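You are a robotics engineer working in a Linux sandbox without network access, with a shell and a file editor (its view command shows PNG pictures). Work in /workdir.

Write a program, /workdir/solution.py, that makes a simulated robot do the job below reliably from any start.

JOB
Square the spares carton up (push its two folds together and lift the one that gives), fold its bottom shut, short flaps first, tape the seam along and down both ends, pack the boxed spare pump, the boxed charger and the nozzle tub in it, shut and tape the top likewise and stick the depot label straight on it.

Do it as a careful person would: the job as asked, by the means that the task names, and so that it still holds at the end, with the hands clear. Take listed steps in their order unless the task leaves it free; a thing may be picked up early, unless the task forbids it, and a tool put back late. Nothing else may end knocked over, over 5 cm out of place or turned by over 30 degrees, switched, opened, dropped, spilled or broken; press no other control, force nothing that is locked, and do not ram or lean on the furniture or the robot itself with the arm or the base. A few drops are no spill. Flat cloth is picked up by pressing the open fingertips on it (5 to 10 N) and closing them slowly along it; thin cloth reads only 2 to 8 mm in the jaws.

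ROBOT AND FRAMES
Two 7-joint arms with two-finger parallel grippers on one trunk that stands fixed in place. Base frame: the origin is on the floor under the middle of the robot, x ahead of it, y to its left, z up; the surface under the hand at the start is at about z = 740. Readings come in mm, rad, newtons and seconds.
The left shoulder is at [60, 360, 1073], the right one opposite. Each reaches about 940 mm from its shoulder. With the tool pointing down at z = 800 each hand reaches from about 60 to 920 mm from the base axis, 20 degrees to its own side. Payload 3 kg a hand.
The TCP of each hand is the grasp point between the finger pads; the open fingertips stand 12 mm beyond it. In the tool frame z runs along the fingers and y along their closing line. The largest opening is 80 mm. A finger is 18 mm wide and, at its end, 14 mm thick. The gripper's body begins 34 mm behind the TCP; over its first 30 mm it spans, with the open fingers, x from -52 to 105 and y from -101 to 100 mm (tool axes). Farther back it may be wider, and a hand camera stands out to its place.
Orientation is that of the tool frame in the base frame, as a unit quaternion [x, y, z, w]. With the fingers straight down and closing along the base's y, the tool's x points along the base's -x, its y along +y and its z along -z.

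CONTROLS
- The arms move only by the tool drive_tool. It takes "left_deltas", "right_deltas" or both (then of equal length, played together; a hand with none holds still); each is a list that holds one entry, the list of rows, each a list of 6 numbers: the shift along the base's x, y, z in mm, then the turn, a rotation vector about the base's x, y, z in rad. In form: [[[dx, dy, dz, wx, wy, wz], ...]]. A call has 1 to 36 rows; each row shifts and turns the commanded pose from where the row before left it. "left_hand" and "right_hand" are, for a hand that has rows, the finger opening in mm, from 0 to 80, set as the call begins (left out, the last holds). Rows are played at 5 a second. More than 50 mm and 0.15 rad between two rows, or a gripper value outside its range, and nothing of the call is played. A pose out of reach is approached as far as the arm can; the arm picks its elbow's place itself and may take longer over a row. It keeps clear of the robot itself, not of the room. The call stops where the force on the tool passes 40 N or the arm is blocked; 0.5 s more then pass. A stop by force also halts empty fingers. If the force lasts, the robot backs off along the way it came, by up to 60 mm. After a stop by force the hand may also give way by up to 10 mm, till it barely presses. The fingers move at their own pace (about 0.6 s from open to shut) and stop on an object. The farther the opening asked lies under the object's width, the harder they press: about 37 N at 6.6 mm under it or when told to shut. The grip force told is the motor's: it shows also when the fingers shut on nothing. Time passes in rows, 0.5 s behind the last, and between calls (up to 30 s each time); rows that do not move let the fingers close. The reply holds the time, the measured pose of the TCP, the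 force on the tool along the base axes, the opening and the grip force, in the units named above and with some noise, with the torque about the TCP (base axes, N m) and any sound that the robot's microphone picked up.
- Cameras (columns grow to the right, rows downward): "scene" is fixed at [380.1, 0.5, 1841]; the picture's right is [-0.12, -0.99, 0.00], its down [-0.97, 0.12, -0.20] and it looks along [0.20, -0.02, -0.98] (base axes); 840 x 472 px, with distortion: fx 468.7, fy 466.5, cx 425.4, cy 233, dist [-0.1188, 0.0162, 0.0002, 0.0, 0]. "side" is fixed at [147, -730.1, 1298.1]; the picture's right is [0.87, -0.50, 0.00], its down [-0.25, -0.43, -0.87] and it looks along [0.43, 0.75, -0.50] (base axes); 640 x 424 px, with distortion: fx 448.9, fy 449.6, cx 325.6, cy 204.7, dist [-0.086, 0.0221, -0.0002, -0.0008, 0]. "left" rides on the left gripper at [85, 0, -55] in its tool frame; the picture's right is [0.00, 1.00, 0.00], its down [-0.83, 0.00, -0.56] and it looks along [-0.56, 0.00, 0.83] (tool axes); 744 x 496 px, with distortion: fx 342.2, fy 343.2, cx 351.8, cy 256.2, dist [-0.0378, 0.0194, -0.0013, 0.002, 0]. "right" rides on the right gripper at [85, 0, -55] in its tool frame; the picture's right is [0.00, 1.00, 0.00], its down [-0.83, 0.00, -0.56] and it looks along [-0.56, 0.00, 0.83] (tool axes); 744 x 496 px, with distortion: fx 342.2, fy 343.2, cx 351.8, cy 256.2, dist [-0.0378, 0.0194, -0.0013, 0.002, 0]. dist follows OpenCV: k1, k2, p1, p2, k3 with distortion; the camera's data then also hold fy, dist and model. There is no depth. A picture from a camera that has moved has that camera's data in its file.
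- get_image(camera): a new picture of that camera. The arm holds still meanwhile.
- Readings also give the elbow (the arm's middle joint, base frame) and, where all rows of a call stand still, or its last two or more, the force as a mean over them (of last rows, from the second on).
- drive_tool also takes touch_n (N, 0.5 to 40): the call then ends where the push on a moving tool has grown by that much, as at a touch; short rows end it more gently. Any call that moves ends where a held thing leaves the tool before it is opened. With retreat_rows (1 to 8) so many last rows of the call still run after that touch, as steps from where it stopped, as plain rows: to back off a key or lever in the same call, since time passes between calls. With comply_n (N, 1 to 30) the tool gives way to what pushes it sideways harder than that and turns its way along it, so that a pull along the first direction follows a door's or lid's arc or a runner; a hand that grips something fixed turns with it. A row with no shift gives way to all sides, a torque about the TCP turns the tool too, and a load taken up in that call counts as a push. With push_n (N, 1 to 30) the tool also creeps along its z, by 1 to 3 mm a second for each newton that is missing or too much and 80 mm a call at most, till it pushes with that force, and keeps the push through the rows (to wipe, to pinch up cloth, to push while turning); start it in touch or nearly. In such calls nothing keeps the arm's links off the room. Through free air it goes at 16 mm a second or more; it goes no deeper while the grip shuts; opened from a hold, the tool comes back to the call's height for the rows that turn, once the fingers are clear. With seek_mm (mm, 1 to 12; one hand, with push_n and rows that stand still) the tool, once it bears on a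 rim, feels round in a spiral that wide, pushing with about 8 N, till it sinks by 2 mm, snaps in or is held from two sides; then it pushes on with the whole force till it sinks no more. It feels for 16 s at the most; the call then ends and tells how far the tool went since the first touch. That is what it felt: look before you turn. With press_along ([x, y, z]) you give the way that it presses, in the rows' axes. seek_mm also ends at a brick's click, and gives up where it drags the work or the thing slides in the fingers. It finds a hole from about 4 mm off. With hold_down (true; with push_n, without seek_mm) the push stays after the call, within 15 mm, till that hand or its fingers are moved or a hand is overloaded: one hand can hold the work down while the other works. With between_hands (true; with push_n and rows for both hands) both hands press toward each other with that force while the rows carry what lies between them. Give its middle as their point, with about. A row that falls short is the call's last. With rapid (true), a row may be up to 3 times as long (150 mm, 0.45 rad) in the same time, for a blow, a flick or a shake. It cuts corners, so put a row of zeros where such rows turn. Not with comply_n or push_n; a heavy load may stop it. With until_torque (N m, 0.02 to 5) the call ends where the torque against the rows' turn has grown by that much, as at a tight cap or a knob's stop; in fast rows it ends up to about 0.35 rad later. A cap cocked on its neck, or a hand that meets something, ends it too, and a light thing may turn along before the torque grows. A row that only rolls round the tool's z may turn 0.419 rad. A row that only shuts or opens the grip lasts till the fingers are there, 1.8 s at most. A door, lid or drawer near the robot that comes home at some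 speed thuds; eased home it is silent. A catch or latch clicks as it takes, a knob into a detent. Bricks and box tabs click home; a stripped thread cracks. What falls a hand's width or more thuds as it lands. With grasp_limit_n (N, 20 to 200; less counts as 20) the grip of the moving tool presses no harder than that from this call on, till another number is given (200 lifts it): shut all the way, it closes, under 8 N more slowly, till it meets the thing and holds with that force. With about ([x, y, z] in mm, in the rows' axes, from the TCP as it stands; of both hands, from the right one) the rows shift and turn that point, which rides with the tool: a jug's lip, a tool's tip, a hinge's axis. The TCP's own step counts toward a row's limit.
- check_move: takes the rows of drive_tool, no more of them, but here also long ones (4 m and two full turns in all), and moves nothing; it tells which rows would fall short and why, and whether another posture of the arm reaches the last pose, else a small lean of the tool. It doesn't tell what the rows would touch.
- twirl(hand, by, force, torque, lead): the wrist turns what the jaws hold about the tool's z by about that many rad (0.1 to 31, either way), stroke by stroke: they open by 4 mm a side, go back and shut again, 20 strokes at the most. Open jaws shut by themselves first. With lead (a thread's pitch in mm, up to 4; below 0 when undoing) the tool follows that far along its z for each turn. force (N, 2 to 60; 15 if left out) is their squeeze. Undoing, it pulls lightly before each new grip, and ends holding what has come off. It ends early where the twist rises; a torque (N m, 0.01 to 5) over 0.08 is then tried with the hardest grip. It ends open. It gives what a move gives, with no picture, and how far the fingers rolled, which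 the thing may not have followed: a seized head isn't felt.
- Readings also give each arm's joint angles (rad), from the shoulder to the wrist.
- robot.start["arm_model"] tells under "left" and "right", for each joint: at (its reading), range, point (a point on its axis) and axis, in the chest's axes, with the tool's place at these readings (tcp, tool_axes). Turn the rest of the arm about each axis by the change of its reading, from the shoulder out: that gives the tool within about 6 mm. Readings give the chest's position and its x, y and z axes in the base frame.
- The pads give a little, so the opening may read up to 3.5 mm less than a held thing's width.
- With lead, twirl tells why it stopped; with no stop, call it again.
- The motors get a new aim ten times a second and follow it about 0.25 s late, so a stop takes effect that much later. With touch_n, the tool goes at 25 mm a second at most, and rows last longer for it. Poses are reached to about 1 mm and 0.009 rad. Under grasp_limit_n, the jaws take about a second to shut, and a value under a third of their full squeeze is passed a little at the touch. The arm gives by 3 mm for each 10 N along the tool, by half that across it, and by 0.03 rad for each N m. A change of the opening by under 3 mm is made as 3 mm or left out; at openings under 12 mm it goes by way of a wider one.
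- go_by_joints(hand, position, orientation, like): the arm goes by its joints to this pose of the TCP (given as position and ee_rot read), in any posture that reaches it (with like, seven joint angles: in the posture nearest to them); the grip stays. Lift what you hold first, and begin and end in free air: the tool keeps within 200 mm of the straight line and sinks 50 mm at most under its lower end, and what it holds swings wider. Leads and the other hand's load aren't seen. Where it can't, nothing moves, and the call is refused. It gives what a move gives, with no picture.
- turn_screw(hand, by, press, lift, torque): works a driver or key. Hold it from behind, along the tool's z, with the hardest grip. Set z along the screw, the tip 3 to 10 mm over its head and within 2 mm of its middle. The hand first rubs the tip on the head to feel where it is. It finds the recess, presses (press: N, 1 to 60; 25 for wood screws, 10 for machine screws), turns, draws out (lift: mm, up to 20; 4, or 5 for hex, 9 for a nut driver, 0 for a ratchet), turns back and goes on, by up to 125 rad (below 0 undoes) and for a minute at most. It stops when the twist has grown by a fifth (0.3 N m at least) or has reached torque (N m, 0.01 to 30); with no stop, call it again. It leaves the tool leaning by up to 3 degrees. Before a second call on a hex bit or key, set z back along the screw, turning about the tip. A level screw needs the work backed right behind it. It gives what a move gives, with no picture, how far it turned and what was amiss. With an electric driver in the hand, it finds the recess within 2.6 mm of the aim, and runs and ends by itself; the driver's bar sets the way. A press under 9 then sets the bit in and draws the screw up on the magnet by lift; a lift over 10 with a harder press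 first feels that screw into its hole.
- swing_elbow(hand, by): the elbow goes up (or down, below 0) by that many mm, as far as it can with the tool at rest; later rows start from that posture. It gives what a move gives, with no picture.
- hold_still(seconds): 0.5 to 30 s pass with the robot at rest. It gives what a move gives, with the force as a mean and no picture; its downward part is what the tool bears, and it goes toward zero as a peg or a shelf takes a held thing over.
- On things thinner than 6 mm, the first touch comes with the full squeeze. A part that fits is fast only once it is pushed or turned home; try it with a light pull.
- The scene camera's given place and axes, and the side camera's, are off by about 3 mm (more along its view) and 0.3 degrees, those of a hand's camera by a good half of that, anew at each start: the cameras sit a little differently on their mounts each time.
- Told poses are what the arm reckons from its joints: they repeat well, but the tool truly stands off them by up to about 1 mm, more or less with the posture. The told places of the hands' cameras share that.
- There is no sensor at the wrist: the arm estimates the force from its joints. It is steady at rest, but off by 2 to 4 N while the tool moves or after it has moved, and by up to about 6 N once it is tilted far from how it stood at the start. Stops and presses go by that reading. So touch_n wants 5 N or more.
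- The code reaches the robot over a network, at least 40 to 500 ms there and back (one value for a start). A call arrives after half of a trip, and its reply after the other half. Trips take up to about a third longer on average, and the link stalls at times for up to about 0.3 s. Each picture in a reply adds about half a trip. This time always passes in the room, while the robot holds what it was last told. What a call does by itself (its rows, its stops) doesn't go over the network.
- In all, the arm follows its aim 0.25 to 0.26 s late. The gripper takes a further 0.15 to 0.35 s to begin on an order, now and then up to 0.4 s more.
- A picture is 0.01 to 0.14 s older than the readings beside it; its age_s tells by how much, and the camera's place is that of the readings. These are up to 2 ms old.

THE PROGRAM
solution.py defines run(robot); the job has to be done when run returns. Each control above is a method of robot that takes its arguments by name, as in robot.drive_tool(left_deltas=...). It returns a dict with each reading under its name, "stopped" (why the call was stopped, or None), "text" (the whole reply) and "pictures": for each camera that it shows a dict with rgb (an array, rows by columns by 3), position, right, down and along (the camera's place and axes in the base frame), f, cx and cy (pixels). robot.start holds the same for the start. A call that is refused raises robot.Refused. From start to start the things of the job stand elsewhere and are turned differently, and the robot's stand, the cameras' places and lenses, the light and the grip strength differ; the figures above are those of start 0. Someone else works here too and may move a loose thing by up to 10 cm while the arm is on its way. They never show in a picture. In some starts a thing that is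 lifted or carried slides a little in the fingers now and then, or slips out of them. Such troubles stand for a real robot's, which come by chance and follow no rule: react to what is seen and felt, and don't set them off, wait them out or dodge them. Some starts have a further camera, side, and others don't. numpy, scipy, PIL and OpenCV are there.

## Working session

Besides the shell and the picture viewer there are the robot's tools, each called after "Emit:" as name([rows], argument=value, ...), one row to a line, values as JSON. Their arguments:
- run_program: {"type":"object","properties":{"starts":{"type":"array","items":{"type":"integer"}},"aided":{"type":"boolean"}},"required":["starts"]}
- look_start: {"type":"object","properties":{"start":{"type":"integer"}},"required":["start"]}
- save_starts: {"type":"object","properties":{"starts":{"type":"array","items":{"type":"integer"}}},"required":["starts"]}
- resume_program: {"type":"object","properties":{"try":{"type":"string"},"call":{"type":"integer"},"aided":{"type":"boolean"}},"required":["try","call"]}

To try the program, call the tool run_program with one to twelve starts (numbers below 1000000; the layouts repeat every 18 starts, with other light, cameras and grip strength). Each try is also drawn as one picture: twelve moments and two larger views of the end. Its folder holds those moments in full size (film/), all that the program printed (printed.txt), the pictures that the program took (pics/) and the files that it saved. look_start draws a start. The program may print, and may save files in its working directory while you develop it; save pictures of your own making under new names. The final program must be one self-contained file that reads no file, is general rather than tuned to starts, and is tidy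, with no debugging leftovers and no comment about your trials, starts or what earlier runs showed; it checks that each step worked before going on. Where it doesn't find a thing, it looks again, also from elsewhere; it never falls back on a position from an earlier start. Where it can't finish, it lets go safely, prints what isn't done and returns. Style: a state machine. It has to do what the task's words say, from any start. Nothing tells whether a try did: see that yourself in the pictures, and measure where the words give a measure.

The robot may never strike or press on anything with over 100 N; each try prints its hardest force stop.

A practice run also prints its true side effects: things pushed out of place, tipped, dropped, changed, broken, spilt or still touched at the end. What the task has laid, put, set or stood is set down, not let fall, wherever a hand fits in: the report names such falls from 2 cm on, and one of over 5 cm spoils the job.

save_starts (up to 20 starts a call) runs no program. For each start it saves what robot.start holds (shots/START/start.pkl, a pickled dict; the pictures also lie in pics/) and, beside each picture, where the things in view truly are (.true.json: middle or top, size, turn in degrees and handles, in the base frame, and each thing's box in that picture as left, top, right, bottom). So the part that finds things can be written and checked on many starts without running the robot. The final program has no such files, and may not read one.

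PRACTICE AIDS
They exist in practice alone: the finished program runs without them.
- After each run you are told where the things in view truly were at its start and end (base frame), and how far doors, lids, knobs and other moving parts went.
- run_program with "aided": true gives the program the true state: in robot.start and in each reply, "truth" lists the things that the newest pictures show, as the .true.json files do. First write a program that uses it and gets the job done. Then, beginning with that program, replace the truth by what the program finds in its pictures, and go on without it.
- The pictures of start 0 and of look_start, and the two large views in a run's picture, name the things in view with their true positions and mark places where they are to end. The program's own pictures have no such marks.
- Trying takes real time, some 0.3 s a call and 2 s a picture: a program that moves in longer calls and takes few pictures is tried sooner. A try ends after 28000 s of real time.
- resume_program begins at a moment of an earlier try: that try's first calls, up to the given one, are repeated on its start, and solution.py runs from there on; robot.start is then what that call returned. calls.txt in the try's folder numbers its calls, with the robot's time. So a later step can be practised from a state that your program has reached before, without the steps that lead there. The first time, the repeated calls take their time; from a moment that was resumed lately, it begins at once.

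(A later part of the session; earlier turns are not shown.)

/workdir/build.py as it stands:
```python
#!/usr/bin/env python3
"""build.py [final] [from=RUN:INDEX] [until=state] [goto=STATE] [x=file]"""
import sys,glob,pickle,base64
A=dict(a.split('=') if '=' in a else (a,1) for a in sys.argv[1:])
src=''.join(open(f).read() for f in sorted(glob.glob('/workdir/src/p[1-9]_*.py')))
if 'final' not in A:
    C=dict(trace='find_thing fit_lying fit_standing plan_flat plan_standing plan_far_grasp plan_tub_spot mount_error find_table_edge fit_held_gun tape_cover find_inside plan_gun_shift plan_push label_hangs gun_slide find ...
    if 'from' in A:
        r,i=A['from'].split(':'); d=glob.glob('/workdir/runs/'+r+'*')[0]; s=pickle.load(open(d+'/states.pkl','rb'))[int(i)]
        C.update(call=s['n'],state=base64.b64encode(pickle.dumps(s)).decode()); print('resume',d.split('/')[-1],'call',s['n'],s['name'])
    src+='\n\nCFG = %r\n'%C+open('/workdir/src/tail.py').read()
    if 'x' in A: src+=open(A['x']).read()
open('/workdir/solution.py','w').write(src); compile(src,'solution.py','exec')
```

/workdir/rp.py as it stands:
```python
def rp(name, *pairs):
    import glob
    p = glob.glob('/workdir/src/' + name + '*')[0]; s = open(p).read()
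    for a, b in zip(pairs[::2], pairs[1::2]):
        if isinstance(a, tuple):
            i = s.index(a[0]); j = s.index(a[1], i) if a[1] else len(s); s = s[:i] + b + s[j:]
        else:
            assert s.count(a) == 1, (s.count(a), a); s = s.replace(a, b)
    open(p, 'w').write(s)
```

```bash
cd /workdir && python3 -c "
from rp import rp
rp('p5','grasp.pose, step=5, touch_n=12','grasp.pose, step=2, touch_n=12')
" ; grep -n "touch_n" src/p5_job.py; ./build.py && python3 mock.py 4
```

```text
719:        arms.move_one(hand, grasp.pose, step=2, touch_n=12)
['299:0', '452:7', '402:12x', '405:4']
```

Emit:
run_program(starts=[117,124,125,126,127,128,129,130,131,132,133,134], aided=true)

```text
start 117: the program ran to its end; ended at 953 s after 413 calls; force stops 0; side effects: none; picture: runs/082_start117/film.png
truly, at the start (base frame, mm): spares carton middle [580.0, -140.0, 742.0], turned -94.0 degrees; boxed spare pump middle [470.0, 117.0, 763.0], turned 96.0 degrees; spares carton inside top [535.0, -137.0, 828.0], turned -94.0 degrees; boxed charger middle [584.0, 188.0, 759.0], turned 28.0 degrees; nozzle tub middle [836.0, -208.0, 759.0], turned 76.0 degrees; depot label middle [704.0, 157.0, 815.0], turned -112.0 degrees; spares carton back bottom flap middle [474.0, -303.0, 752.0], turned to 0.0 degrees (shut 90.0, open 0.0); spares carton back wall middle [568.0, -310.0, 752.0], turned to 178.0 degrees (shut 90.0, open 0.0); spares carton right bottom flap middle [476.0, -339.0, 745.0], turned to -0.0 degrees (shut 90.0, open 0.0); spares carton right wall middle [565.0, -345.0, 745.0], turned to 2.0 degrees (shut 90.0, open 0.0); spares carton back top flap middle [661.0, -317.0, 752.0], turned to 0.0 degrees (shut 90.0, open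 0.0); spares carton front bottom flap middle [486.0, -134.0, 742.0], turned to 0.0 degrees (shut 90.0, open 0.0); spares carton right top flap middle [655.0, -351.0, 745.0], turned to -0.0 degrees (shut 90.0, open 0.0); spares carton left bottom flap middle [493.0, -99.0, 749.0], turned to 0.0 degrees (shut 90.0, open 0.0); spares carton left wall middle [582.0, -105.0, 749.0], turned to 2.0 degrees (shut 90.0, open 0.0); label feeder middle [729.0, 148.0, 777.0], turned -112.0 degrees
truly, at the end (base frame, mm): spares carton middle [616.0, -151.0, 792.0], turned -68.0 degrees; boxed spare pump middle [581.0, -257.0, 770.0], turned -167.0 degrees; spares carton inside top [536.0, -183.0, 748.0], turned -68.0 degrees; boxed charger middle [516.0, -91.0, 766.0], turned -154.0 degrees; nozzle tub middle [554.0, -177.0, 762.0], turned 100.0 degrees; depot label middle [577.0, -173.0, 845.0], turned -158.0 degrees; spares carton left top flap middle [506.0, -110.0, 839.0], turned to 89.9 degrees (shut 90.0, open 0.0); spares carton right top flap middle [565.0, -256.0, 839.0], turned to 89.9 degrees (shut 90.0, open 0.0); spares carton left wall middle [490.0, -70.0, 792.0], turned to 89.9 degrees (shut 90.0, open 0.0); spares carton right wall middle [581.0, -296.0, 792.0], turned to 89.9 degrees (shut 90.0, open 0.0); red tape gun middle [656.0, -567.0, 769.0], turned 3.0 degrees; spares carton front top flap middle [576.0, -167.0, 843.0], turned to 90.2 degrees (shut 90.0, open 0.0); spares carton back top flap middle [495.0, -200.0, 843.0], turned to 90.2 degrees (shut 90.0, open 0.0); spares carton left bottom flap middle [506.0, -110.0, 745.0], turned to 89.7 degrees (shut 90.0, open 0.0); spares carton right bottom flap middle [565.0, -256.0, 745.0], turned to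 89.7 degrees (shut 90.0, open 0.0); spares carton back wall middle [455.0, -216.0, 792.0], turned to 90.1 degrees (shut 90.0, open 0.0)
truly, parts that move: spares carton back bottom flap turns from 90 (shut) to 0 (open) degrees: 0 at the start, -2.2 to 90.3 on the way, 90 at the end; spares carton back wall turns from 90 (shut) to 0 (open) degrees: 178 at the start, 51.6 to 178 on the way, 90.1 at the end; spares carton right bottom flap turns from 90 (shut) to 0 (open) degrees: -0 at the start, -0 to 100.1 on the way, 89.7 at the end; spares carton right wall turns from 90 (shut) to 0 (open) degrees: 2 at the start, 2 to 128.4 on the way, 89.9 at the end; spares carton back top flap turns from 90 (shut) to 0 (open) degrees: 0 at the start, -0.3 to 90.3 on the way, 90.2 at the end; spares carton front bottom flap turns from 90 (shut) to 0 (open) degrees: 0 at the start, 0 to 90.3 on the way, 90 at the end; spares carton right top flap turns from 90 (shut) to 0 (open) degrees: -0 at the start, -0 to 98.5 on the way, 89.9 at the end; spares carton left bottom flap turns from 90 (shut) to 0 (open) degrees: 0 at the start, 0 to 102.2 on the way, 89.7 at the end
Trouble in PACK: the tub slipped out of the right hand

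start 124: the program ran to its end; ended at 929 s after 372 calls; force stops 0; side effects: none; picture: runs/082_start124/film.png
truly, at the start (base frame, mm): spares carton middle [610.0, -107.0, 742.0], turned -84.0 degrees; boxed spare pump middle [620.0, 175.0, 763.0], turned -1.0 degrees; spares carton inside top [566.0, -111.0, 828.0], turned -84.0 degrees; boxed charger middle [563.0, 286.0, 759.0], turned -125.0 degrees; nozzle tub middle [803.0, -146.0, 759.0], turned 87.0 degrees; depot label middle [767.0, 147.0, 815.0], turned -79.0 degrees; spares carton back bottom flap middle [533.0, -285.0, 752.0], turned to 0.0 degrees (shut 90.0, open 0.0); spares carton back wall middle [627.0, -276.0, 752.0], turned to 178.0 degrees (shut 90.0, open 0.0); spares carton right bottom flap middle [541.0, -319.0, 745.0], turned to -0.0 degrees (shut 90.0, open 0.0); spares carton right wall middle [630.0, -311.0, 745.0], turned to 2.0 degrees (shut 90.0, open 0.0); spares carton back top flap middle [720.0, -266.0, 752.0], turned to 0.0 degrees (shut 90.0, open 0.0); spares carton front bottom flap middle [517.0, -116.0, 742.0], turned to 0.0 degrees (shut 90.0, open 0.0); spares carton right top flap middle [720.0, -302.0, 745.0], turned to -0.0 degrees (shut 90.0, open 0.0); spares carton left bottom flap middle [517.0, -81.0, 749.0], turned to 0.0 degrees (shut 90.0, open 0.0); spares carton left wall middle [606.0, -72.0, 749.0], turned to 2.0 degrees (shut 90.0, open 0.0); label feeder middle [793.0, 152.0, 777.0], turned -79.0 degrees
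truly, at the end (base frame, mm): spares carton middle [636.0, -136.0, 792.0], turned -68.0 degrees; boxed spare pump middle [606.0, -248.0, 770.0], turned 21.0 degrees; spares carton inside top [555.0, -168.0, 748.0], turned -68.0 degrees; boxed charger middle [535.0, -79.0, 766.0], turned -153.0 degrees; nozzle tub middle [570.0, -163.0, 762.0], turned -11.0 degrees; depot label middle [599.0, -160.0, 845.0], turned -158.0 degrees; spares carton left top flap middle [526.0, -96.0, 839.0], turned to 89.9 degrees (shut 90.0, open 0.0); spares carton left wall middle [510.0, -55.0, 792.0], turned to 89.8 degrees (shut 90.0, open 0.0); spares carton right top flap middle [585.0, -241.0, 839.0], turned to 89.9 degrees (shut 90.0, open 0.0); red tape gun middle [695.0, -468.0, 769.0], turned -11.0 degrees; spares carton right wall middle [601.0, -282.0, 792.0], turned to 89.8 degrees (shut 90.0, open 0.0); spares carton front top flap middle [596.0, -152.0, 843.0], turned to 90.2 degrees (shut 90.0, open 0.0); spares carton back top flap middle [515.0, -185.0, 843.0], turned to 90.2 degrees (shut 90.0, open 0.0); spares carton left bottom flap middle [526.0, -96.0, 745.0], turned to 89.7 degrees (shut 90.0, open 0.0); spares carton right bottom flap middle [585.0, -241.0, 745.0], turned to 89.7 degrees (shut 90.0, open 0.0); spares carton back wall middle [475.0, -201.0, 792.0], turned to 90.2 degrees (shut 90.0, open 0.0)
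truly, parts that move: spares carton back bottom flap turns from 90 (shut) to 0 (open) degrees: 0 at the start, -1 to 90.3 on the way, 90 at the end; spares carton back wall turns from 90 (shut) to 0 (open) degrees: 178 at the start, 49.9 to 178 on the way, 90.2 at the end; spares carton right bottom flap turns from 90 (shut) to 0 (open) degrees: -0 at the start, -0 to 100.9 on the way, 89.7 at the end; spares carton right wall turns from 90 (shut) to 0 (open) degrees: 2 at the start, 2 to 130.1 on the way, 89.8 at the end; spares carton back top flap turns from 90 (shut) to 0 (open) degrees: 0 at the start, -0.1 to 90.3 on the way, 90.2 at the end; spares carton front bottom flap turns from 90 (shut) to 0 (open) degrees: 0 at the start, 0 to 90.2 on the way, 90 at the end; spares carton right top flap turns from 90 (shut) to 0 (open) degrees: -0 at the start, -0 to 101 on the way, 89.9 at the end; spares carton left bottom flap turns from 90 (shut) to 0 (open) degrees: 0 at the start, 0 to 103.7 on the way, 89.7 at the end

start 125: the program ran to its end; ended at 1152 s after 480 calls; force stops 0; side effects: none; picture: runs/082_start125/film.png
truly, at the start (base frame, mm): spares carton middle [654.0, -130.0, 742.0], turned -66.0 degrees; boxed spare pump middle [505.0, 96.0, 763.0], turned -56.0 degrees; spares carton inside top [613.0, -148.0, 828.0], turned -66.0 degrees; boxed charger middle [563.0, 239.0, 759.0], turned 66.0 degrees; nozzle tub middle [878.0, -17.0, 759.0], turned 66.0 degrees; depot label middle [746.0, 140.0, 815.0], turned -115.0 degrees; label feeder middle [769.0, 129.0, 777.0], turned -115.0 degrees; spares carton front bottom flap middle [568.0, -168.0, 742.0], turned to 0.0 degrees (shut 90.0, open 0.0); spares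 carton left bottom flap middle [558.0, -134.0, 749.0], turned to 0.0 degrees (shut 90.0, open 0.0); spares carton back bottom flap middle [637.0, -323.0, 752.0], turned to 0.0 degrees (shut 90.0, open 0.0); spares carton left wall middle [640.0, -98.0, 749.0], turned to 2.0 degrees (shut 90.0, open 0.0); spares carton back wall middle [723.0, -285.0, 752.0], turned to 178.0 degrees (shut 90.0, open 0.0); spares carton right bottom flap middle [655.0, -354.0, 745.0], turned to -0.0 degrees (shut 90.0, open 0.0); spares carton right wall middle [737.0, -318.0, 745.0], turned to 2.0 degrees (shut 90.0, open 0.0); spares carton left top flap middle [722.0, -62.0, 749.0], turned to 0.0 degrees (shut 90.0, open 0.0); spares carton front top flap middle [740.0, -92.0, 742.0], turned to 0.0 degrees (shut 90.0, open 0.0)
truly, at the end (base frame, mm): spares carton middle [637.0, -134.0, 792.0], turned -68.0 degrees; boxed spare pump middle [606.0, -246.0, 770.0], turned 21.0 degrees; spares carton inside top [557.0, -166.0, 748.0], turned -68.0 degrees; boxed charger middle [536.0, -76.0, 766.0], turned 26.0 degrees; nozzle tub middle [573.0, -159.0, 762.0], turned 148.0 degrees; depot label middle [599.0, -155.0, 845.0], turned -159.0 degrees; spares carton left top flap middle [528.0, -93.0, 839.0], turned to 89.9 degrees (shut 90.0, open 0.0); spares carton right top flap middle [586.0, -239.0, 839.0], turned to 89.9 degrees (shut 90.0, open 0.0); spares carton left wall middle [512.0, -53.0, 792.0], turned to 89.9 degrees (shut 90.0, open 0.0); spares carton right wall middle [601.0, -279.0, 792.0], turned to 89.9 degrees (shut 90.0, open 0.0); red tape gun middle [702.0, -552.0, 769.0], turned 37.0 degrees; spares carton front top flap middle [597.0, -150.0, 843.0], turned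 to 90.2 degrees (shut 90.0, open 0.0); spares carton back top flap middle [516.0, -182.0, 843.0], turned to 90.2 degrees (shut 90.0, open 0.0); spares carton left bottom flap middle [528.0, -93.0, 745.0], turned to 89.7 degrees (shut 90.0, open 0.0); spares carton right bottom flap middle [586.0, -239.0, 745.0], turned to 89.7 degrees (shut 90.0, open 0.0); spares carton back wall middle [476.0, -198.0, 792.0], turned to 90.1 degrees (shut 90.0, open 0.0)
truly, parts that move: spares carton front bottom flap turns from 90 (shut) to 0 (open) degrees: 0 at the start, 0 to 90.3 on the way, 90 at the end; spares carton left bottom flap turns from 90 (shut) to 0 (open) degrees: 0 at the start, 0 to 102 on the way, 89.7 at the end; spares carton back bottom flap turns from 90 (shut) to 0 (open) degrees: 0 at the start, -2.6 to 90.3 on the way, 90 at the end; spares carton left wall turns from 90 (shut) to 0 (open) degrees: 2 at the start, 2 to 130.6 on the way, 89.9 at the end; spares carton back wall turns from 90 (shut) to 0 (open) degrees: 178 at the start, 49.4 to 178 on the way, 90.1 at the end; spares carton right bottom flap turns from 90 (shut) to 0 (open) degrees: -0 at the start, -0 to 100.3 on the way, 89.7 at the end; spares carton right wall turns from 90 (shut) to 0 (open) degrees: 2 at the start, 2 to 130.6 on the way, 89.9 at the end; spares carton left top flap turns from 90 (shut) to 0 (open) degrees: 0 at the start, 0 to 100.2 on the way, 89.9 at the end
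Trouble in PACK: the charger slipped out of the left hand
Trouble in TAPE: the gun has slid in the fingers
Trouble in RETURN_GUN: the gun has not come to lie in its place
Trouble in CHECK_TAPE: no strip runs along the seam and down both ends yet

start 126: the program ran to its end; ended at 860 s after 366 calls; force stops 0; side effects: none; picture: runs/082_start126/film.png
truly, at the start (base frame, mm): spares carton middle [527.0, -31.0, 742.0], turned -82.0 degrees; boxed spare pump middle [510.0, 163.0, 763.0], turned -160.0 degrees; spares carton inside top [483.0, -37.0, 828.0], turned -82.0 degrees; boxed charger middle [476.0, 336.0, 759.0], turned 66.0 degrees; nozzle tub middle [757.0, -254.0, 759.0], turned -135.0 degrees; depot label middle [693.0, 227.0, 815.0], turned -57.0 degrees; spares carton back top flap middle [642.0, -187.0, 752.0], turned to 0.0 degrees (shut 90.0, open 0.0); spares carton back wall middle [549.0, -199.0, 752.0], turned to 178.0 degrees (shut 90.0, open 0.0); spares carton right top flap middle [643.0, -222.0, 745.0], turned to -0.0 degrees (shut 90.0, open 0.0); spares carton right wall middle [554.0, -234.0, 745.0], turned to 2.0 degrees (shut 90.0, open 0.0); label feeder middle [714.0, 241.0, 777.0], turned -57.0 degrees; spares carton back bottom flap middle [456.0, -212.0, 752.0], turned to 0.0 degrees (shut 90.0, open 0.0); spares carton right bottom flap middle [465.0, -246.0, 745.0], turned to -0.0 degrees (shut 90.0, open 0.0); spares carton front top flap middle [620.0, -19.0, 742.0], turned to 0.0 degrees (shut 90.0, open 0.0); red tape gun middle [604.0, -450.0, 769.0], turned 3.0 degrees; spares carton left top flap middle [611.0, 16.0, 749.0], turned to 0.0 degrees (shut 90.0, open 0.0)
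truly, at the end (base frame, mm): spares carton middle [589.0, -123.0, 792.0], turned -68.0 degrees; boxed spare pump middle [557.0, -234.0, 770.0], turned -162.0 degrees; spares carton inside top [508.0, -156.0, 748.0], turned -68.0 degrees; boxed charger middle [489.0, -66.0, 766.0], turned 27.0 degrees; nozzle tub middle [524.0, -150.0, 762.0], turned -113.0 degrees; depot label middle [547.0, -142.0, 845.0], turned -158.0 degrees; red tape gun middle [605.0, -450.0, 769.0], turned 4.0 degrees; spares carton left top flap middle [479.0, -83.0, 839.0], turned to 90.0 degrees (shut 90.0, open 0.0); spares carton right top flap middle [538.0, -229.0, 839.0], turned to 90.0 degrees (shut 90.0, open 0.0); spares carton left wall middle [463.0, -43.0, 792.0], turned to 89.8 degrees (shut 90.0, open 0.0); spares carton right wall middle [554.0, -269.0, 792.0], turned to 89.8 degrees (shut 90.0, open 0.0); spares carton front top flap middle [549.0, -140.0, 843.0], turned to 90.2 degrees (shut 90.0, open 0.0); spares carton back top flap middle [468.0, -173.0, 843.0], turned to 90.2 degrees (shut 90.0, open 0.0); spares carton left bottom flap middle [479.0, -83.0, 745.0], turned to 89.7 degrees (shut 90.0, open 0.0); spares carton right bottom flap middle [538.0, -229.0, 745.0], turned to 89.7 degrees (shut 90.0, open 0.0); spares carton back wall middle [428.0, -189.0, 792.0], turned to 90.2 degrees (shut 90.0, open 0.0)
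truly, parts that move: spares carton back top flap turns from 90 (shut) to 0 (open) degrees: 0 at the start, -0.3 to 90.3 on the way, 90.2 at the end; spares carton back wall turns from 90 (shut) to 0 (open) degrees: 178 at the start, 49.3 to 178 on the way, 90.2 at the end; spares carton right top flap turns from 90 (shut) to 0 (open) degrees: -0 at the start, -0 to 100.4 on the way, 90 at the end; spares carton right wall turns from 90 (shut) to 0 (open) degrees: 2 at the start, 2 to 130.7 on the way, 89.8 at the end; spares carton back bottom flap turns from 90 (shut) to 0 (open) degrees: 0 at the start, -2.4 to 90.3 on the way, 90 at the end; spares carton right bottom flap turns from 90 (shut) to 0 (open) degrees: -0 at the start, -0 to 99.8 on the way, 89.7 at the end; spares carton front top flap turns from 90 (shut) to 0 (open) degrees: 0 at the start, -3.9 to 90.3 on the way, 90.2 at the end; spares carton left top flap turns from 90 (shut) to 0 (open) degrees: 0 at the start, 0 to 100.2 on the way, 90 at the end

start 127: the program ran to its end; ended at 1139 s after 489 calls; force stops 1, the hardest at 40 N; side effects: none; picture: runs/082_start127/film.png
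truly, at the start (base frame, mm): spares carton middle [561.0, -194.0, 742.0], turned -91.0 degrees; boxed spare pump middle [461.0, 114.0, 763.0], turned -61.0 degrees; spares carton inside top [516.0, -193.0, 828.0], turned -91.0 degrees; boxed charger middle [592.0, 45.0, 759.0], turned -126.0 degrees; nozzle tub middle [777.0, -110.0, 759.0], turned 144.0 degrees; depot label middle [770.0, 47.0, 815.0], turned -66.0 degrees; spares carton back wall middle [558.0, -363.0, 752.0], turned to 178.0 degrees (shut 90.0, open 0.0); spares carton back bottom flap middle [464.0, -362.0, 752.0], turned to 0.0 degrees (shut 90.0, open 0.0); spares carton right wall middle [558.0, -399.0, 745.0], turned to 2.0 degrees (shut 90.0, open 0.0); spares carton right bottom flap middle [468.0, -397.0, 745.0], turned to -0.0 degrees (shut 90.0, open 0.0); spares carton back top flap middle [652.0, -365.0, 752.0], turned to 0.0 degrees (shut 90.0, open 0.0); spares carton front bottom flap middle [467.0, -192.0, 742.0], turned to 0.0 degrees (shut 90.0, open 0.0); spares carton left wall middle [561.0, -159.0, 749.0], turned to 2.0 degrees (shut 90.0, open 0.0); spares carton left bottom flap middle [471.0, -157.0, 749.0], turned to 0.0 degrees (shut 90.0, open 0.0); spares carton right top flap middle [648.0, -400.0, 745.0], turned to -0.0 degrees (shut 90.0, open 0.0); spares carton front top flap middle [654.0, -195.0, 742.0], turned to 0.0 degrees (shut 90.0, open 0.0)
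truly, at the end (base frame, mm): spares carton middle [587.0, -197.0, 792.0], turned -68.0 degrees; boxed spare pump middle [555.0, -307.0, 770.0], turned 19.0 degrees; spares carton inside top [507.0, -229.0, 748.0], turned -68.0 degrees; boxed charger middle [485.0, -140.0, 766.0], turned -151.0 degrees; nozzle tub middle [524.0, -224.0, 762.0], turned 126.0 degrees; depot label middle [549.0, -218.0, 845.0], turned -158.0 degrees; spares carton left top flap middle [478.0, -156.0, 839.0], turned to 90.0 degrees (shut 90.0, open 0.0); spares carton right top flap middle [536.0, -303.0, 839.0], turned to 90.0 degrees (shut 90.0, open 0.0); spares carton left wall middle [461.0, -116.0, 792.0], turned to 89.5 degrees (shut 90.0, open 0.0); spares carton right wall middle [552.0, -343.0, 792.0], turned to 89.5 degrees (shut 90.0, open 0.0); red tape gun middle [640.0, -569.0, 769.0], turned 27.0 degrees; spares carton front top flap middle [547.0, -213.0, 843.0], turned to 90.2 degrees (shut 90.0, open 0.0); spares carton back top flap middle [466.0, -246.0, 843.0], turned to 90.2 degrees (shut 90.0, open 0.0); spares carton left bottom flap middle [478.0, -156.0, 745.0], turned to 89.7 degrees (shut 90.0, open 0.0); spares carton right bottom flap middle [536.0, -303.0, 745.0], turned to 89.7 degrees (shut 90.0, open 0.0); spares carton back wall middle [426.0, -262.0, 792.0], turned to 90.5 degrees (shut 90.0, open 0.0)
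truly, parts that move: spares carton back wall turns from 90 (shut) to 0 (open) degrees: 178 at the start, 50.6 to 178 on the way, 90.5 at the end; spares carton back bottom flap turns from 90 (shut) to 0 (open) degrees: 0 at the start, -2.7 to 90.3 on the way, 90 at the end; spares carton right wall turns from 90 (shut) to 0 (open) degrees: 2 at the start, 2 to 129.4 on the way, 89.5 at the end; spares carton right bottom flap turns from 90 (shut) to 0 (open) degrees: -0 at the start, -0 to 101.3 on the way, 89.7 at the end; spares carton back top flap turns from 90 (shut) to 0 (open) degrees: 0 at the start, 0 to 90.3 on the way, 90.2 at the end; spares carton front bottom flap turns from 90 (shut) to 0 (open) degrees: 0 at the start, 0 to 90.3 on the way, 90 at the end; spares carton left wall turns from 90 (shut) to 0 (open) degrees: 2 at the start, 2 to 129.4 on the way, 89.5 at the end; spares carton left bottom flap turns from 90 (shut) to 0 (open) degrees: 0 at the start, 0 to 101.6 on the way, 89.7 at the end
Trouble in RETURN_GUN: the gun slipped out of the right hand
Trouble in RESTORE_GUN: stopped in row 13 (right hand): the force on the tool passed its limit at 40 N (the readings are from after the stop); the commanded pose is now the measured one
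Trouble in RESTORE_GUN: the gun slipped out of the right hand

start 128: the program ran to its end; ended at 960 s after 437 calls; force stops 0; side effects: none; picture: runs/082_start128/film.png
truly, at the start (base frame, mm): spares carton middle [610.0, -65.0, 742.0], turned -90.0 degrees; boxed spare pump middle [562.0, 158.0, 763.0], turned -128.0 degrees; spares carton inside top [565.0, -65.0, 828.0], turned -90.0 degrees; boxed charger middle [599.0, 303.0, 759.0], turned -70.0 degrees; nozzle tub middle [787.0, -53.0, 759.0], turned 13.0 degrees; depot label middle [740.0, 185.0, 815.0], turned -90.0 degrees; spares carton back bottom flap middle [516.0, -235.0, 752.0], turned to 0.0 degrees (shut 90.0, open 0.0); spares carton right bottom flap middle [520.0, -270.0, 745.0], turned to -0.0 degrees (shut 90.0, open 0.0); spares carton back wall middle [610.0, -235.0, 752.0], turned to 178.0 degrees (shut 90.0, open 0.0); spares carton front bottom flap middle [516.0, -65.0, 742.0], turned to 0.0 degrees (shut 90.0, open 0.0); spares carton left bottom flap middle [520.0, -30.0, 749.0], turned to 0.0 degrees (shut 90.0, open 0.0); spares carton right wall middle [610.0, -270.0, 745.0], turned to 2.0 degrees (shut 90.0, open 0.0); spares carton left wall middle [610.0, -30.0, 749.0], turned to 2.0 degrees (shut 90.0, open 0.0); spares carton back top flap middle [704.0, -235.0, 752.0], turned to 0.0 degrees (shut 90.0, open 0.0); spares carton right top flap middle [700.0, -270.0, 745.0], turned to -0.0 degrees (shut 90.0, open 0.0); spares carton front top flap middle [704.0, -65.0, 742.0], turned to 0.0 degrees (shut 90.0, open 0.0)
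truly, at the end (base frame, mm): spares carton middle [635.0, -150.0, 792.0], turned -67.0 degrees; boxed spare pump middle [602.0, -263.0, 770.0], turned -160.0 degrees; spares carton inside top [555.0, -184.0, 748.0], turned -67.0 degrees; boxed charger middle [536.0, -88.0, 766.0], turned 23.0 degrees; nozzle tub middle [568.0, -172.0, 762.0], turned -124.0 degrees; depot label middle [595.0, -168.0, 845.0], turned -159.0 degrees; spares carton left top flap middle [525.0, -111.0, 839.0], turned to 90.0 degrees (shut 90.0, open 0.0); spares carton right top flap middle [586.0, -256.0, 839.0], turned to 90.0 degrees (shut 90.0, open 0.0); red tape gun middle [645.0, -503.0, 769.0], turned 10.0 degrees; spares carton left wall middle [508.0, -72.0, 792.0], turned to 89.7 degrees (shut 90.0, open 0.0); spares carton right wall middle [603.0, -296.0, 792.0], turned to 89.7 degrees (shut 90.0, open 0.0); spares carton front top flap middle [595.0, -167.0, 843.0], turned to 90.2 degrees (shut 90.0, open 0.0); spares carton back top flap middle [515.0, -201.0, 843.0], turned to 90.2 degrees (shut 90.0, open 0.0); spares carton left bottom flap middle [525.0, -111.0, 745.0], turned to 89.7 degrees (shut 90.0, open 0.0); spares carton right bottom flap middle [586.0, -256.0, 745.0], turned to 89.7 degrees (shut 90.0, open 0.0); spares carton back wall middle [475.0, -218.0, 792.0], turned to 90.3 degrees (shut 90.0, open 0.0)
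truly, parts that move: spares carton back bottom flap turns from 90 (shut) to 0 (open) degrees: 0 at the start, -2 to 90.3 on the way, 90 at the end; spares carton right bottom flap turns from 90 (shut) to 0 (open) degrees: -0 at the start, -0 to 100.6 on the way, 89.7 at the end; spares carton back wall turns from 90 (shut) to 0 (open) degrees: 178 at the start, 49.9 to 178 on the way, 90.3 at the end; spares carton front bottom flap turns from 90 (shut) to 0 (open) degrees: 0 at the start, 0 to 90.3 on the way, 90 at the end; spares carton left bottom flap turns from 90 (shut) to 0 (open) degrees: 0 at the start, 0 to 101.3 on the way, 89.7 at the end; spares carton right wall turns from 90 (shut) to 0 (open) degrees: 2 at the start, 2 to 130.1 on the way, 89.7 at the end; spares carton left wall turns from 90 (shut) to 0 (open) degrees: 2 at the start, 2 to 130.1 on the way, 89.7 at the end; spares carton back top flap turns from 90 (shut) to 0 (open) degrees: 0 at the start, -1.1 to 90.3 on the way, 90.2 at the end
Trouble in PACK: the charger slipped out of the left hand
Trouble in RETURN_GUN: the gun has not come to lie in its place

start 129: the program ran to its end; ended at 963 s after 438 calls; force stops 0; side effects: none; picture: runs/082_start129/film.png
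truly, at the start (base frame, mm): spares carton middle [579.0, -118.0, 742.0], turned -64.0 degrees; boxed spare pump middle [487.0, 130.0, 763.0], turned -142.0 degrees; spares carton inside top [539.0, -138.0, 828.0], turned -64.0 degrees; boxed charger middle [709.0, 242.0, 759.0], turned -141.0 degrees; nozzle tub middle [833.0, -87.0, 759.0], turned -158.0 degrees; depot label middle [745.0, 87.0, 815.0], turned -75.0 degrees; spares carton back bottom flap middle [570.0, -312.0, 752.0], turned to 0.0 degrees (shut 90.0, open 0.0); spares carton front bottom flap middle [495.0, -160.0, 742.0], turned to 0.0 degrees (shut 90.0, open 0.0); spares carton back wall middle [655.0, -271.0, 752.0], turned to 178.0 degrees (shut 90.0, open 0.0); spares carton left bottom flap middle [483.0, -127.0, 749.0], turned to 0.0 degrees (shut 90.0, open 0.0); spares carton right bottom flap middle [590.0, -342.0, 745.0], turned to -0.0 degrees (shut 90.0, open 0.0); spares carton left wall middle [563.0, -87.0, 749.0], turned to 2.0 degrees (shut 90.0, open 0.0); spares carton right wall middle [670.0, -302.0, 745.0], turned to 2.0 degrees (shut 90.0, open 0.0); spares carton back top flap middle [739.0, -229.0, 752.0], turned to 0.0 degrees (shut 90.0, open 0.0); spares carton front top flap middle [663.0, -77.0, 742.0], turned to 0.0 degrees (shut 90.0, open 0.0); spares carton left top flap middle [644.0, -47.0, 749.0], turned to 0.0 degrees (shut 90.0, open 0.0)
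truly, at the end (base frame, mm): spares carton middle [637.0, -133.0, 792.0], turned -68.0 degrees; boxed spare pump middle [605.0, -245.0, 770.0], turned -161.0 degrees; spares carton inside top [557.0, -166.0, 748.0], turned -68.0 degrees; boxed charger middle [518.0, -95.0, 766.0], turned -136.0 degrees; nozzle tub middle [572.0, -160.0, 762.0], turned 104.0 degrees; depot label middle [598.0, -157.0, 845.0], turned -157.0 degrees; spares carton left top flap middle [527.0, -93.0, 839.0], turned to 89.9 degrees (shut 90.0, open 0.0); spares carton right top flap middle [586.0, -239.0, 839.0], turned to 89.9 degrees (shut 90.0, open 0.0); spares carton left wall middle [511.0, -53.0, 792.0], turned to 89.8 degrees (shut 90.0, open 0.0); spares carton right wall middle [602.0, -279.0, 792.0], turned to 89.8 degrees (shut 90.0, open 0.0); red tape gun middle [705.0, -512.0, 769.0], turned 34.0 degrees; spares carton back top flap middle [516.0, -183.0, 843.0], turned to 90.1 degrees (shut 90.0, open 0.0); spares carton front top flap middle [597.0, -150.0, 843.0], turned to 90.2 degrees (shut 90.0, open 0.0); spares carton left bottom flap middle [527.0, -93.0, 745.0], turned to 89.7 degrees (shut 90.0, open 0.0); spares carton right bottom flap middle [586.0, -239.0, 745.0], turned to 89.7 degrees (shut 90.0, open 0.0); spares carton back wall middle [476.0, -199.0, 792.0], turned to 90.2 degrees (shut 90.0, open 0.0)
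truly, parts that move: spares carton back bottom flap turns from 90 (shut) to 0 (open) degrees: 0 at the start, -2.3 to 90.3 on the way, 90 at the end; spares carton front bottom flap turns from 90 (shut) to 0 (open) degrees: 0 at the start, 0 to 90.2 on the way, 90 at the end; spares carton back wall turns from 90 (shut) to 0 (open) degrees: 178 at the start, 45.7 to 178 on the way, 90.2 at the end; spares carton left bottom flap turns from 90 (shut) to 0 (open) degrees: 0 at the start, 0 to 100.4 on the way, 89.7 at the end; spares carton right bottom flap turns from 90 (shut) to 0 (open) degrees: -0 at the start, -0 to 99.6 on the way, 89.7 at the end; spares carton left wall turns from 90 (shut) to 0 (open) degrees: 2 at the start, 2 to 134.3 on the way, 89.8 at the end; spares carton right wall turns from 90 (shut) to 0 (open) degrees: 2 at the start, 2 to 134.3 on the way, 89.8 at the end; spares carton back top flap turns from 90 (shut) to 0 (open) degrees: 0 at the start, -4.7 to 90.3 on the way, 90.1 at the end
Trouble in TAKE_GUN: the gun slipped out of the right hand
Trouble in CHECK_TAPE: no strip runs along the seam and down both ends yet

start 130: the program ran to its end; ended at 976 s after 383 calls; force stops 0; side effects: none; picture: runs/082_start130/film.png
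truly, at the start (base frame, mm): spares carton middle [504.0, -127.0, 742.0], turned -64.0 degrees; boxed spare pump middle [473.0, 117.0, 763.0], turned 123.0 degrees; spares carton inside top [464.0, -147.0, 828.0], turned -64.0 degrees; boxed charger middle [464.0, 274.0, 759.0], turned -158.0 degrees; nozzle tub middle [723.0, -50.0, 759.0], turned -28.0 degrees; depot label middle [653.0, 165.0, 815.0], turned -109.0 degrees; label feeder middle [678.0, 157.0, 777.0], turned -109.0 degrees; spares carton back wall middle [580.0, -279.0, 752.0], turned to 178.0 degrees (shut 90.0, open 0.0); spares carton back top flap middle [664.0, -237.0, 752.0], turned to 0.0 degrees (shut 90.0, open 0.0); spares carton right wall middle [596.0, -310.0, 745.0], turned to 2.0 degrees (shut 90.0, open 0.0); spares carton back bottom flap middle [496.0, -321.0, 752.0], turned to 0.0 degrees (shut 90.0, open 0.0); spares carton front top flap middle [588.0, -85.0, 742.0], turned to 0.0 degrees (shut 90.0, open 0.0); spares carton left wall middle [489.0, -95.0, 749.0], turned to 2.0 degrees (shut 90.0, open 0.0); spares carton left top flap middle [569.0, -55.0, 749.0], turned to 0.0 degrees (shut 90.0, open 0.0); spares carton right bottom flap middle [515.0, -350.0, 745.0], turned to -0.0 degrees (shut 90.0, open 0.0); spares carton front bottom flap middle [420.0, -169.0, 742.0], turned to 0.0 degrees (shut 90.0, open 0.0)
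truly, at the end (base frame, mm): spares carton middle [618.0, -152.0, 792.0], turned -68.0 degrees; boxed spare pump middle [588.0, -262.0, 770.0], turned -161.0 degrees; spares carton inside top [538.0, -184.0, 748.0], turned -68.0 degrees; boxed charger middle [521.0, -95.0, 766.0], turned -154.0 degrees; nozzle tub middle [554.0, -179.0, 762.0], turned -6.0 degrees; depot label middle [578.0, -172.0, 845.0], turned -158.0 degrees; spares carton left top flap middle [508.0, -111.0, 839.0], turned to 89.9 degrees (shut 90.0, open 0.0); spares carton right top flap middle [567.0, -257.0, 839.0], turned to 89.9 degrees (shut 90.0, open 0.0); spares carton left wall middle [492.0, -71.0, 792.0], turned to 89.8 degrees (shut 90.0, open 0.0); spares carton right wall middle [583.0, -297.0, 792.0], turned to 89.8 degrees (shut 90.0, open 0.0); red tape gun middle [617.0, -569.0, 769.0], turned -8.0 degrees; spares carton front top flap middle [578.0, -168.0, 843.0], turned to 90.2 degrees (shut 90.0, open 0.0); spares carton back top flap middle [497.0, -201.0, 843.0], turned to 90.1 degrees (shut 90.0, open 0.0); spares carton left bottom flap middle [508.0, -111.0, 745.0], turned to 89.7 degrees (shut 90.0, open 0.0); spares carton right bottom flap middle [567.0, -257.0, 745.0], turned to 89.7 degrees (shut 90.0, open 0.0); spares carton back wall middle [457.0, -217.0, 792.0], turned to 90.2 degrees (shut 90.0, open 0.0)
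truly, parts that move: spares carton back wall turns from 90 (shut) to 0 (open) degrees: 178 at the start, 50.3 to 178 on the way, 90.2 at the end; spares carton back top flap turns from 90 (shut) to 0 (open) degrees: 0 at the start, 0 to 90.3 on the way, 90.1 at the end; spares carton right wall turns from 90 (shut) to 0 (open) degrees: 2 at the start, 2 to 129.7 on the way, 89.8 at the end; spares carton back bottom flap turns from 90 (shut) to 0 (open) degrees: 0 at the start, -2.5 to 90.3 on the way, 90 at the end; spares carton front top flap turns from 90 (shut) to 0 (open) degrees: 0 at the start, -3.2 to 90.3 on the way, 90.2 at the end; spares carton left wall turns from 90 (shut) to 0 (open) degrees: 2 at the start, 2 to 129.7 on the way, 89.8 at the end; spares carton left top flap turns from 90 (shut) to 0 (open) degrees: 0 at the start, 0 to 100.6 on the way, 89.9 at the end; spares carton right bottom flap turns from 90 (shut) to 0 (open) degrees: -0 at the start, -0 to 101.4 on the way, 89.7 at the end
Trouble in PACK: the fingers missed the tub

start 131: the program ran to its end; ended at 1125 s after 435 calls; force stops 0; side effects: none; picture: runs/082_start131/film.png
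truly, at the start (base frame, mm): spares carton middle [588.0, -165.0, 742.0], turned -84.0 degrees; boxed spare pump middle [594.0, 57.0, 763.0], turned 169.0 degrees; spares carton inside top [544.0, -170.0, 828.0], turned -84.0 degrees; boxed charger middle [563.0, 164.0, 759.0], turned -2.0 degrees; nozzle tub middle [813.0, -372.0, 759.0], turned -22.0 degrees; depot label middle [784.0, 45.0, 815.0], turned -68.0 degrees; spares carton back bottom flap middle [513.0, -344.0, 752.0], turned to 0.0 degrees (shut 90.0, open 0.0); spares carton right bottom flap middle [520.0, -378.0, 745.0], turned to -0.0 degrees (shut 90.0, open 0.0); spares carton back wall middle [606.0, -334.0, 752.0], turned to 178.0 degrees (shut 90.0, open 0.0); spares carton right wall middle [610.0, -369.0, 745.0], turned to 2.0 degrees (shut 90.0, open 0.0); spares carton back top flap middle [699.0, -324.0, 752.0], turned to 0.0 degrees (shut 90.0, open 0.0); spares carton right top flap middle [699.0, -359.0, 745.0], turned to -0.0 degrees (shut 90.0, open 0.0); spares carton front bottom flap middle [495.0, -175.0, 742.0], turned to 0.0 degrees (shut 90.0, open 0.0); spares carton left bottom flap middle [495.0, -139.0, 749.0], turned to 0.0 degrees (shut 90.0, open 0.0); spares carton left wall middle [584.0, -130.0, 749.0], turned to 2.0 degrees (shut 90.0, open 0.0); label feeder middle [808.0, 54.0, 777.0], turned -68.0 degrees
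truly, at the end (base frame, mm): spares carton middle [637.0, -197.0, 792.0], turned -68.0 degrees; boxed spare pump middle [605.0, -309.0, 770.0], turned -160.0 degrees; spares carton inside top [557.0, -229.0, 748.0], turned -68.0 degrees; boxed charger middle [538.0, -139.0, 766.0], turned 26.0 degrees; nozzle tub middle [574.0, -224.0, 762.0], turned -40.0 degrees; depot label middle [597.0, -218.0, 845.0], turned -158.0 degrees; spares carton left top flap middle [527.0, -156.0, 839.0], turned to 90.0 degrees (shut 90.0, open 0.0); spares carton right top flap middle [586.0, -302.0, 839.0], turned to 90.0 degrees (shut 90.0, open 0.0); spares carton left wall middle [511.0, -116.0, 792.0], turned to 89.8 degrees (shut 90.0, open 0.0); spares carton right wall middle [602.0, -342.0, 792.0], turned to 89.8 degrees (shut 90.0, open 0.0); red tape gun middle [670.0, -617.0, 769.0], turned 29.0 degrees; spares carton front top flap middle [597.0, -213.0, 843.0], turned to 90.2 degrees (shut 90.0, open 0.0); spares carton back top flap middle [516.0, -246.0, 843.0], turned to 90.2 degrees (shut 90.0, open 0.0); spares carton left bottom flap middle [527.0, -156.0, 745.0], turned to 89.7 degrees (shut 90.0, open 0.0); spares carton right bottom flap middle [586.0, -302.0, 745.0], turned to 89.7 degrees (shut 90.0, open 0.0); spares carton back wall middle [476.0, -262.0, 792.0], turned to 90.2 degrees (shut 90.0, open 0.0)
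truly, parts that move: spares carton back bottom flap turns from 90 (shut) to 0 (open) degrees: 0 at the start, -2.5 to 90.3 on the way, 90 at the end; spares carton right bottom flap turns from 90 (shut) to 0 (open) degrees: -0 at the start, -0 to 101.6 on the way, 89.7 at the end; spares carton back wall turns from 90 (shut) to 0 (open) degrees: 178 at the start, 50.3 to 178 on the way, 90.2 at the end; spares carton right wall turns from 90 (shut) to 0 (open) degrees: 2 at the start, 2 to 129.7 on the way, 89.8 at the end; spares carton back top flap turns from 90 (shut) to 0 (open) degrees: 0 at the start, 0 to 90.3 on the way, 90.2 at the end; spares carton right top flap turns from 90 (shut) to 0 (open) degrees: -0 at the start, -0 to 100.9 on the way, 90 at the end; spares carton front bottom flap turns from 90 (shut) to 0 (open) degrees: 0 at the start, 0 to 90.3 on the way, 90 at the end; spares carton left bottom flap turns from 90 (shut) to 0 (open) degrees: 0 at the start, 0 to 101.9 on the way, 89.7 at the end
Trouble in PACK: the fingers missed the tub
Trouble in PACK: there is no room to push the tub free

start 132: the program ran to its end; ended at 803 s after 340 calls; force stops 0; side effects: none; picture: runs/082_start132/film.png
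truly, at the start (base frame, mm): spares carton middle [682.0, -116.0, 742.0], turned -116.0 degrees; boxed spare pump middle [475.0, 37.0, 763.0], turned -11.0 degrees; spares carton inside top [641.0, -97.0, 828.0], turned -116.0 degrees; boxed charger middle [476.0, 232.0, 759.0], turned 160.0 degrees; nozzle tub middle [774.0, -387.0, 759.0], turned -60.0 degrees; depot label middle [626.0, 118.0, 815.0], turned -77.0 degrees; spares carton back wall middle [608.0, -269.0, 752.0], turned to 178.0 degrees (shut 90.0, open 0.0); label feeder middle [651.0, 124.0, 777.0], turned -77.0 degrees; spares carton back top flap middle [693.0, -310.0, 752.0], turned to 0.0 degrees (shut 90.0, open 0.0); spares carton right bottom flap middle [512.0, -262.0, 745.0], turned to -0.0 degrees (shut 90.0, open 0.0); spares carton back bottom flap middle [523.0, -229.0, 752.0], turned to 0.0 degrees (shut 90.0, open 0.0); spares carton left bottom flap middle [616.0, -45.0, 749.0], turned to 0.0 degrees (shut 90.0, open 0.0); red tape gun middle [616.0, -608.0, 769.0], turned -13.0 degrees; spares carton front bottom flap middle [597.0, -75.0, 742.0], turned to 0.0 degrees (shut 90.0, open 0.0); spares carton front top flap middle [766.0, -157.0, 742.0], turned to 0.0 degrees (shut 90.0, open 0.0); spares carton left wall middle [697.0, -84.0, 749.0], turned to 2.0 degrees (shut 90.0, open 0.0)
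truly, at the end (base frame, mm): spares carton middle [608.0, -200.0, 792.0], turned -68.0 degrees; boxed spare pump middle [577.0, -312.0, 770.0], turned 20.0 degrees; spares carton inside top [527.0, -232.0, 748.0], turned -68.0 degrees; boxed charger middle [508.0, -140.0, 766.0], turned -160.0 degrees; nozzle tub middle [544.0, -229.0, 762.0], turned -38.0 degrees; depot label middle [567.0, -220.0, 845.0], turned -158.0 degrees; spares carton left top flap middle [498.0, -159.0, 839.0], turned to 89.9 degrees (shut 90.0, open 0.0); spares carton right top flap middle [556.0, -305.0, 839.0], turned to 89.9 degrees (shut 90.0, open 0.0); spares carton left wall middle [482.0, -119.0, 792.0], turned to 89.8 degrees (shut 90.0, open 0.0); spares carton right wall middle [572.0, -345.0, 792.0], turned to 89.8 degrees (shut 90.0, open 0.0); red tape gun middle [624.0, -610.0, 769.0], turned -12.0 degrees; spares carton front top flap middle [568.0, -216.0, 843.0], turned to 90.2 degrees (shut 90.0, open 0.0); spares carton back top flap middle [487.0, -248.0, 843.0], turned to 90.2 degrees (shut 90.0, open 0.0); spares carton left bottom flap middle [498.0, -159.0, 745.0], turned to 89.7 degrees (shut 90.0, open 0.0); spares carton right bottom flap middle [556.0, -305.0, 745.0], turned to 89.7 degrees (shut 90.0, open 0.0); label feeder middle [651.0, 124.0, 777.0], turned -77.0 degrees
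truly, parts that move: spares carton back wall turns from 90 (shut) to 0 (open) degrees: 178 at the start, 49.5 to 178 on the way, 90.2 at the end; spares carton back top flap turns from 90 (shut) to 0 (open) degrees: 0 at the start, 0 to 90.3 on the way, 90.2 at the end; spares carton right bottom flap turns from 90 (shut) to 0 (open) degrees: -0 at the start, -0 to 100.1 on the way, 89.7 at the end; spares carton back bottom flap turns from 90 (shut) to 0 (open) degrees: 0 at the start, -2.5 to 90.3 on the way, 90 at the end; spares carton left bottom flap turns from 90 (shut) to 0 (open) degrees: 0 at the start, 0 to 102.5 on the way, 89.7 at the end; spares carton front bottom flap turns from 90 (shut) to 0 (open) degrees: 0 at the start, 0 to 90.3 on the way, 90 at the end; spares carton front top flap turns from 90 (shut) to 0 (open) degrees: 0 at the start, -2.9 to 90.3 on the way, 90.2 at the end; spares carton left wall turns from 90 (shut) to 0 (open) degrees: 2 at the start, 2 to 130.5 on the way, 89.8 at the end

start 133: the program ran to its end; ended at 974 s after 382 calls; force stops 0; side effects: none; picture: runs/082_start133/film.png
truly, at the start (base frame, mm): spares carton middle [585.0, -116.0, 742.0], turned -102.0 degrees; boxed spare pump middle [533.0, 88.0, 763.0], turned 69.0 degrees; spares carton inside top [542.0, -106.0, 828.0], turned -102.0 degrees; boxed charger middle [553.0, 234.0, 759.0], turned 150.0 degrees; nozzle tub middle [822.0, -265.0, 759.0], turned 65.0 degrees; depot label middle [712.0, 200.0, 815.0], turned -108.0 degrees; spares carton back wall middle [549.0, -282.0, 752.0], turned to 178.0 degrees (shut 90.0, open 0.0); spares carton back bottom flap middle [458.0, -262.0, 752.0], turned to 0.0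 degrees (shut 90.0, open 0.0); spares carton right wall middle [542.0, -316.0, 745.0], turned to 2.0 degrees (shut 90.0, open 0.0); label feeder middle [736.0, 192.0, 777.0], turned -108.0 degrees; spares carton right bottom flap middle [454.0, -297.0, 745.0], turned to -0.0 degrees (shut 90.0, open 0.0); spares carton back top flap middle [641.0, -302.0, 752.0], turned to 0.0 degrees (shut 90.0, open 0.0); spares carton right top flap middle [630.0, -335.0, 745.0], turned to -0.0 degrees (shut 90.0, open 0.0); spares carton front bottom flap middle [493.0, -96.0, 742.0], turned to 0.0 degrees (shut 90.0, open 0.0); spares carton left wall middle [593.0, -81.0, 749.0], turned to 2.0 degrees (shut 90.0, open 0.0); spares carton left bottom flap middle [505.0, -62.0, 749.0], turned to 0.0 degrees (shut 90.0, open 0.0)
truly, at the end (base frame, mm): spares carton middle [637.0, -154.0, 792.0], turned -68.0 degrees; boxed spare pump middle [602.0, -261.0, 770.0], turned 13.0 degrees; spares carton inside top [557.0, -187.0, 748.0], turned -68.0 degrees; boxed charger middle [542.0, -101.0, 766.0], turned -158.0 degrees; nozzle tub middle [574.0, -181.0, 762.0], turned 87.0 degrees; depot label middle [597.0, -172.0, 845.0], turned -158.0 degrees; spares carton left top flap middle [527.0, -114.0, 839.0], turned to 90.0 degrees (shut 90.0, open 0.0); spares carton right top flap middle [587.0, -260.0, 839.0], turned to 90.0 degrees (shut 90.0, open 0.0); spares carton left wall middle [511.0, -74.0, 792.0], turned to 89.9 degrees (shut 90.0, open 0.0); spares carton right wall middle [603.0, -300.0, 792.0], turned to 89.9 degrees (shut 90.0, open 0.0); red tape gun middle [656.0, -549.0, 769.0], turned 17.0 degrees; spares carton front top flap middle [597.0, -171.0, 843.0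], turned to 90.2 degrees (shut 90.0, open 0.0); spares carton back top flap middle [517.0, -204.0, 843.0], turned to 90.2 degrees (shut 90.0, open 0.0); spares carton left bottom flap middle [527.0, -114.0, 745.0], turned to 89.7 degrees (shut 90.0, open 0.0); spares carton right bottom flap middle [587.0, -260.0, 745.0], turned to 89.7 degrees (shut 90.0, open 0.0); spares carton back wall middle [477.0, -220.0, 792.0], turned to 90.1 degrees (shut 90.0, open 0.0)
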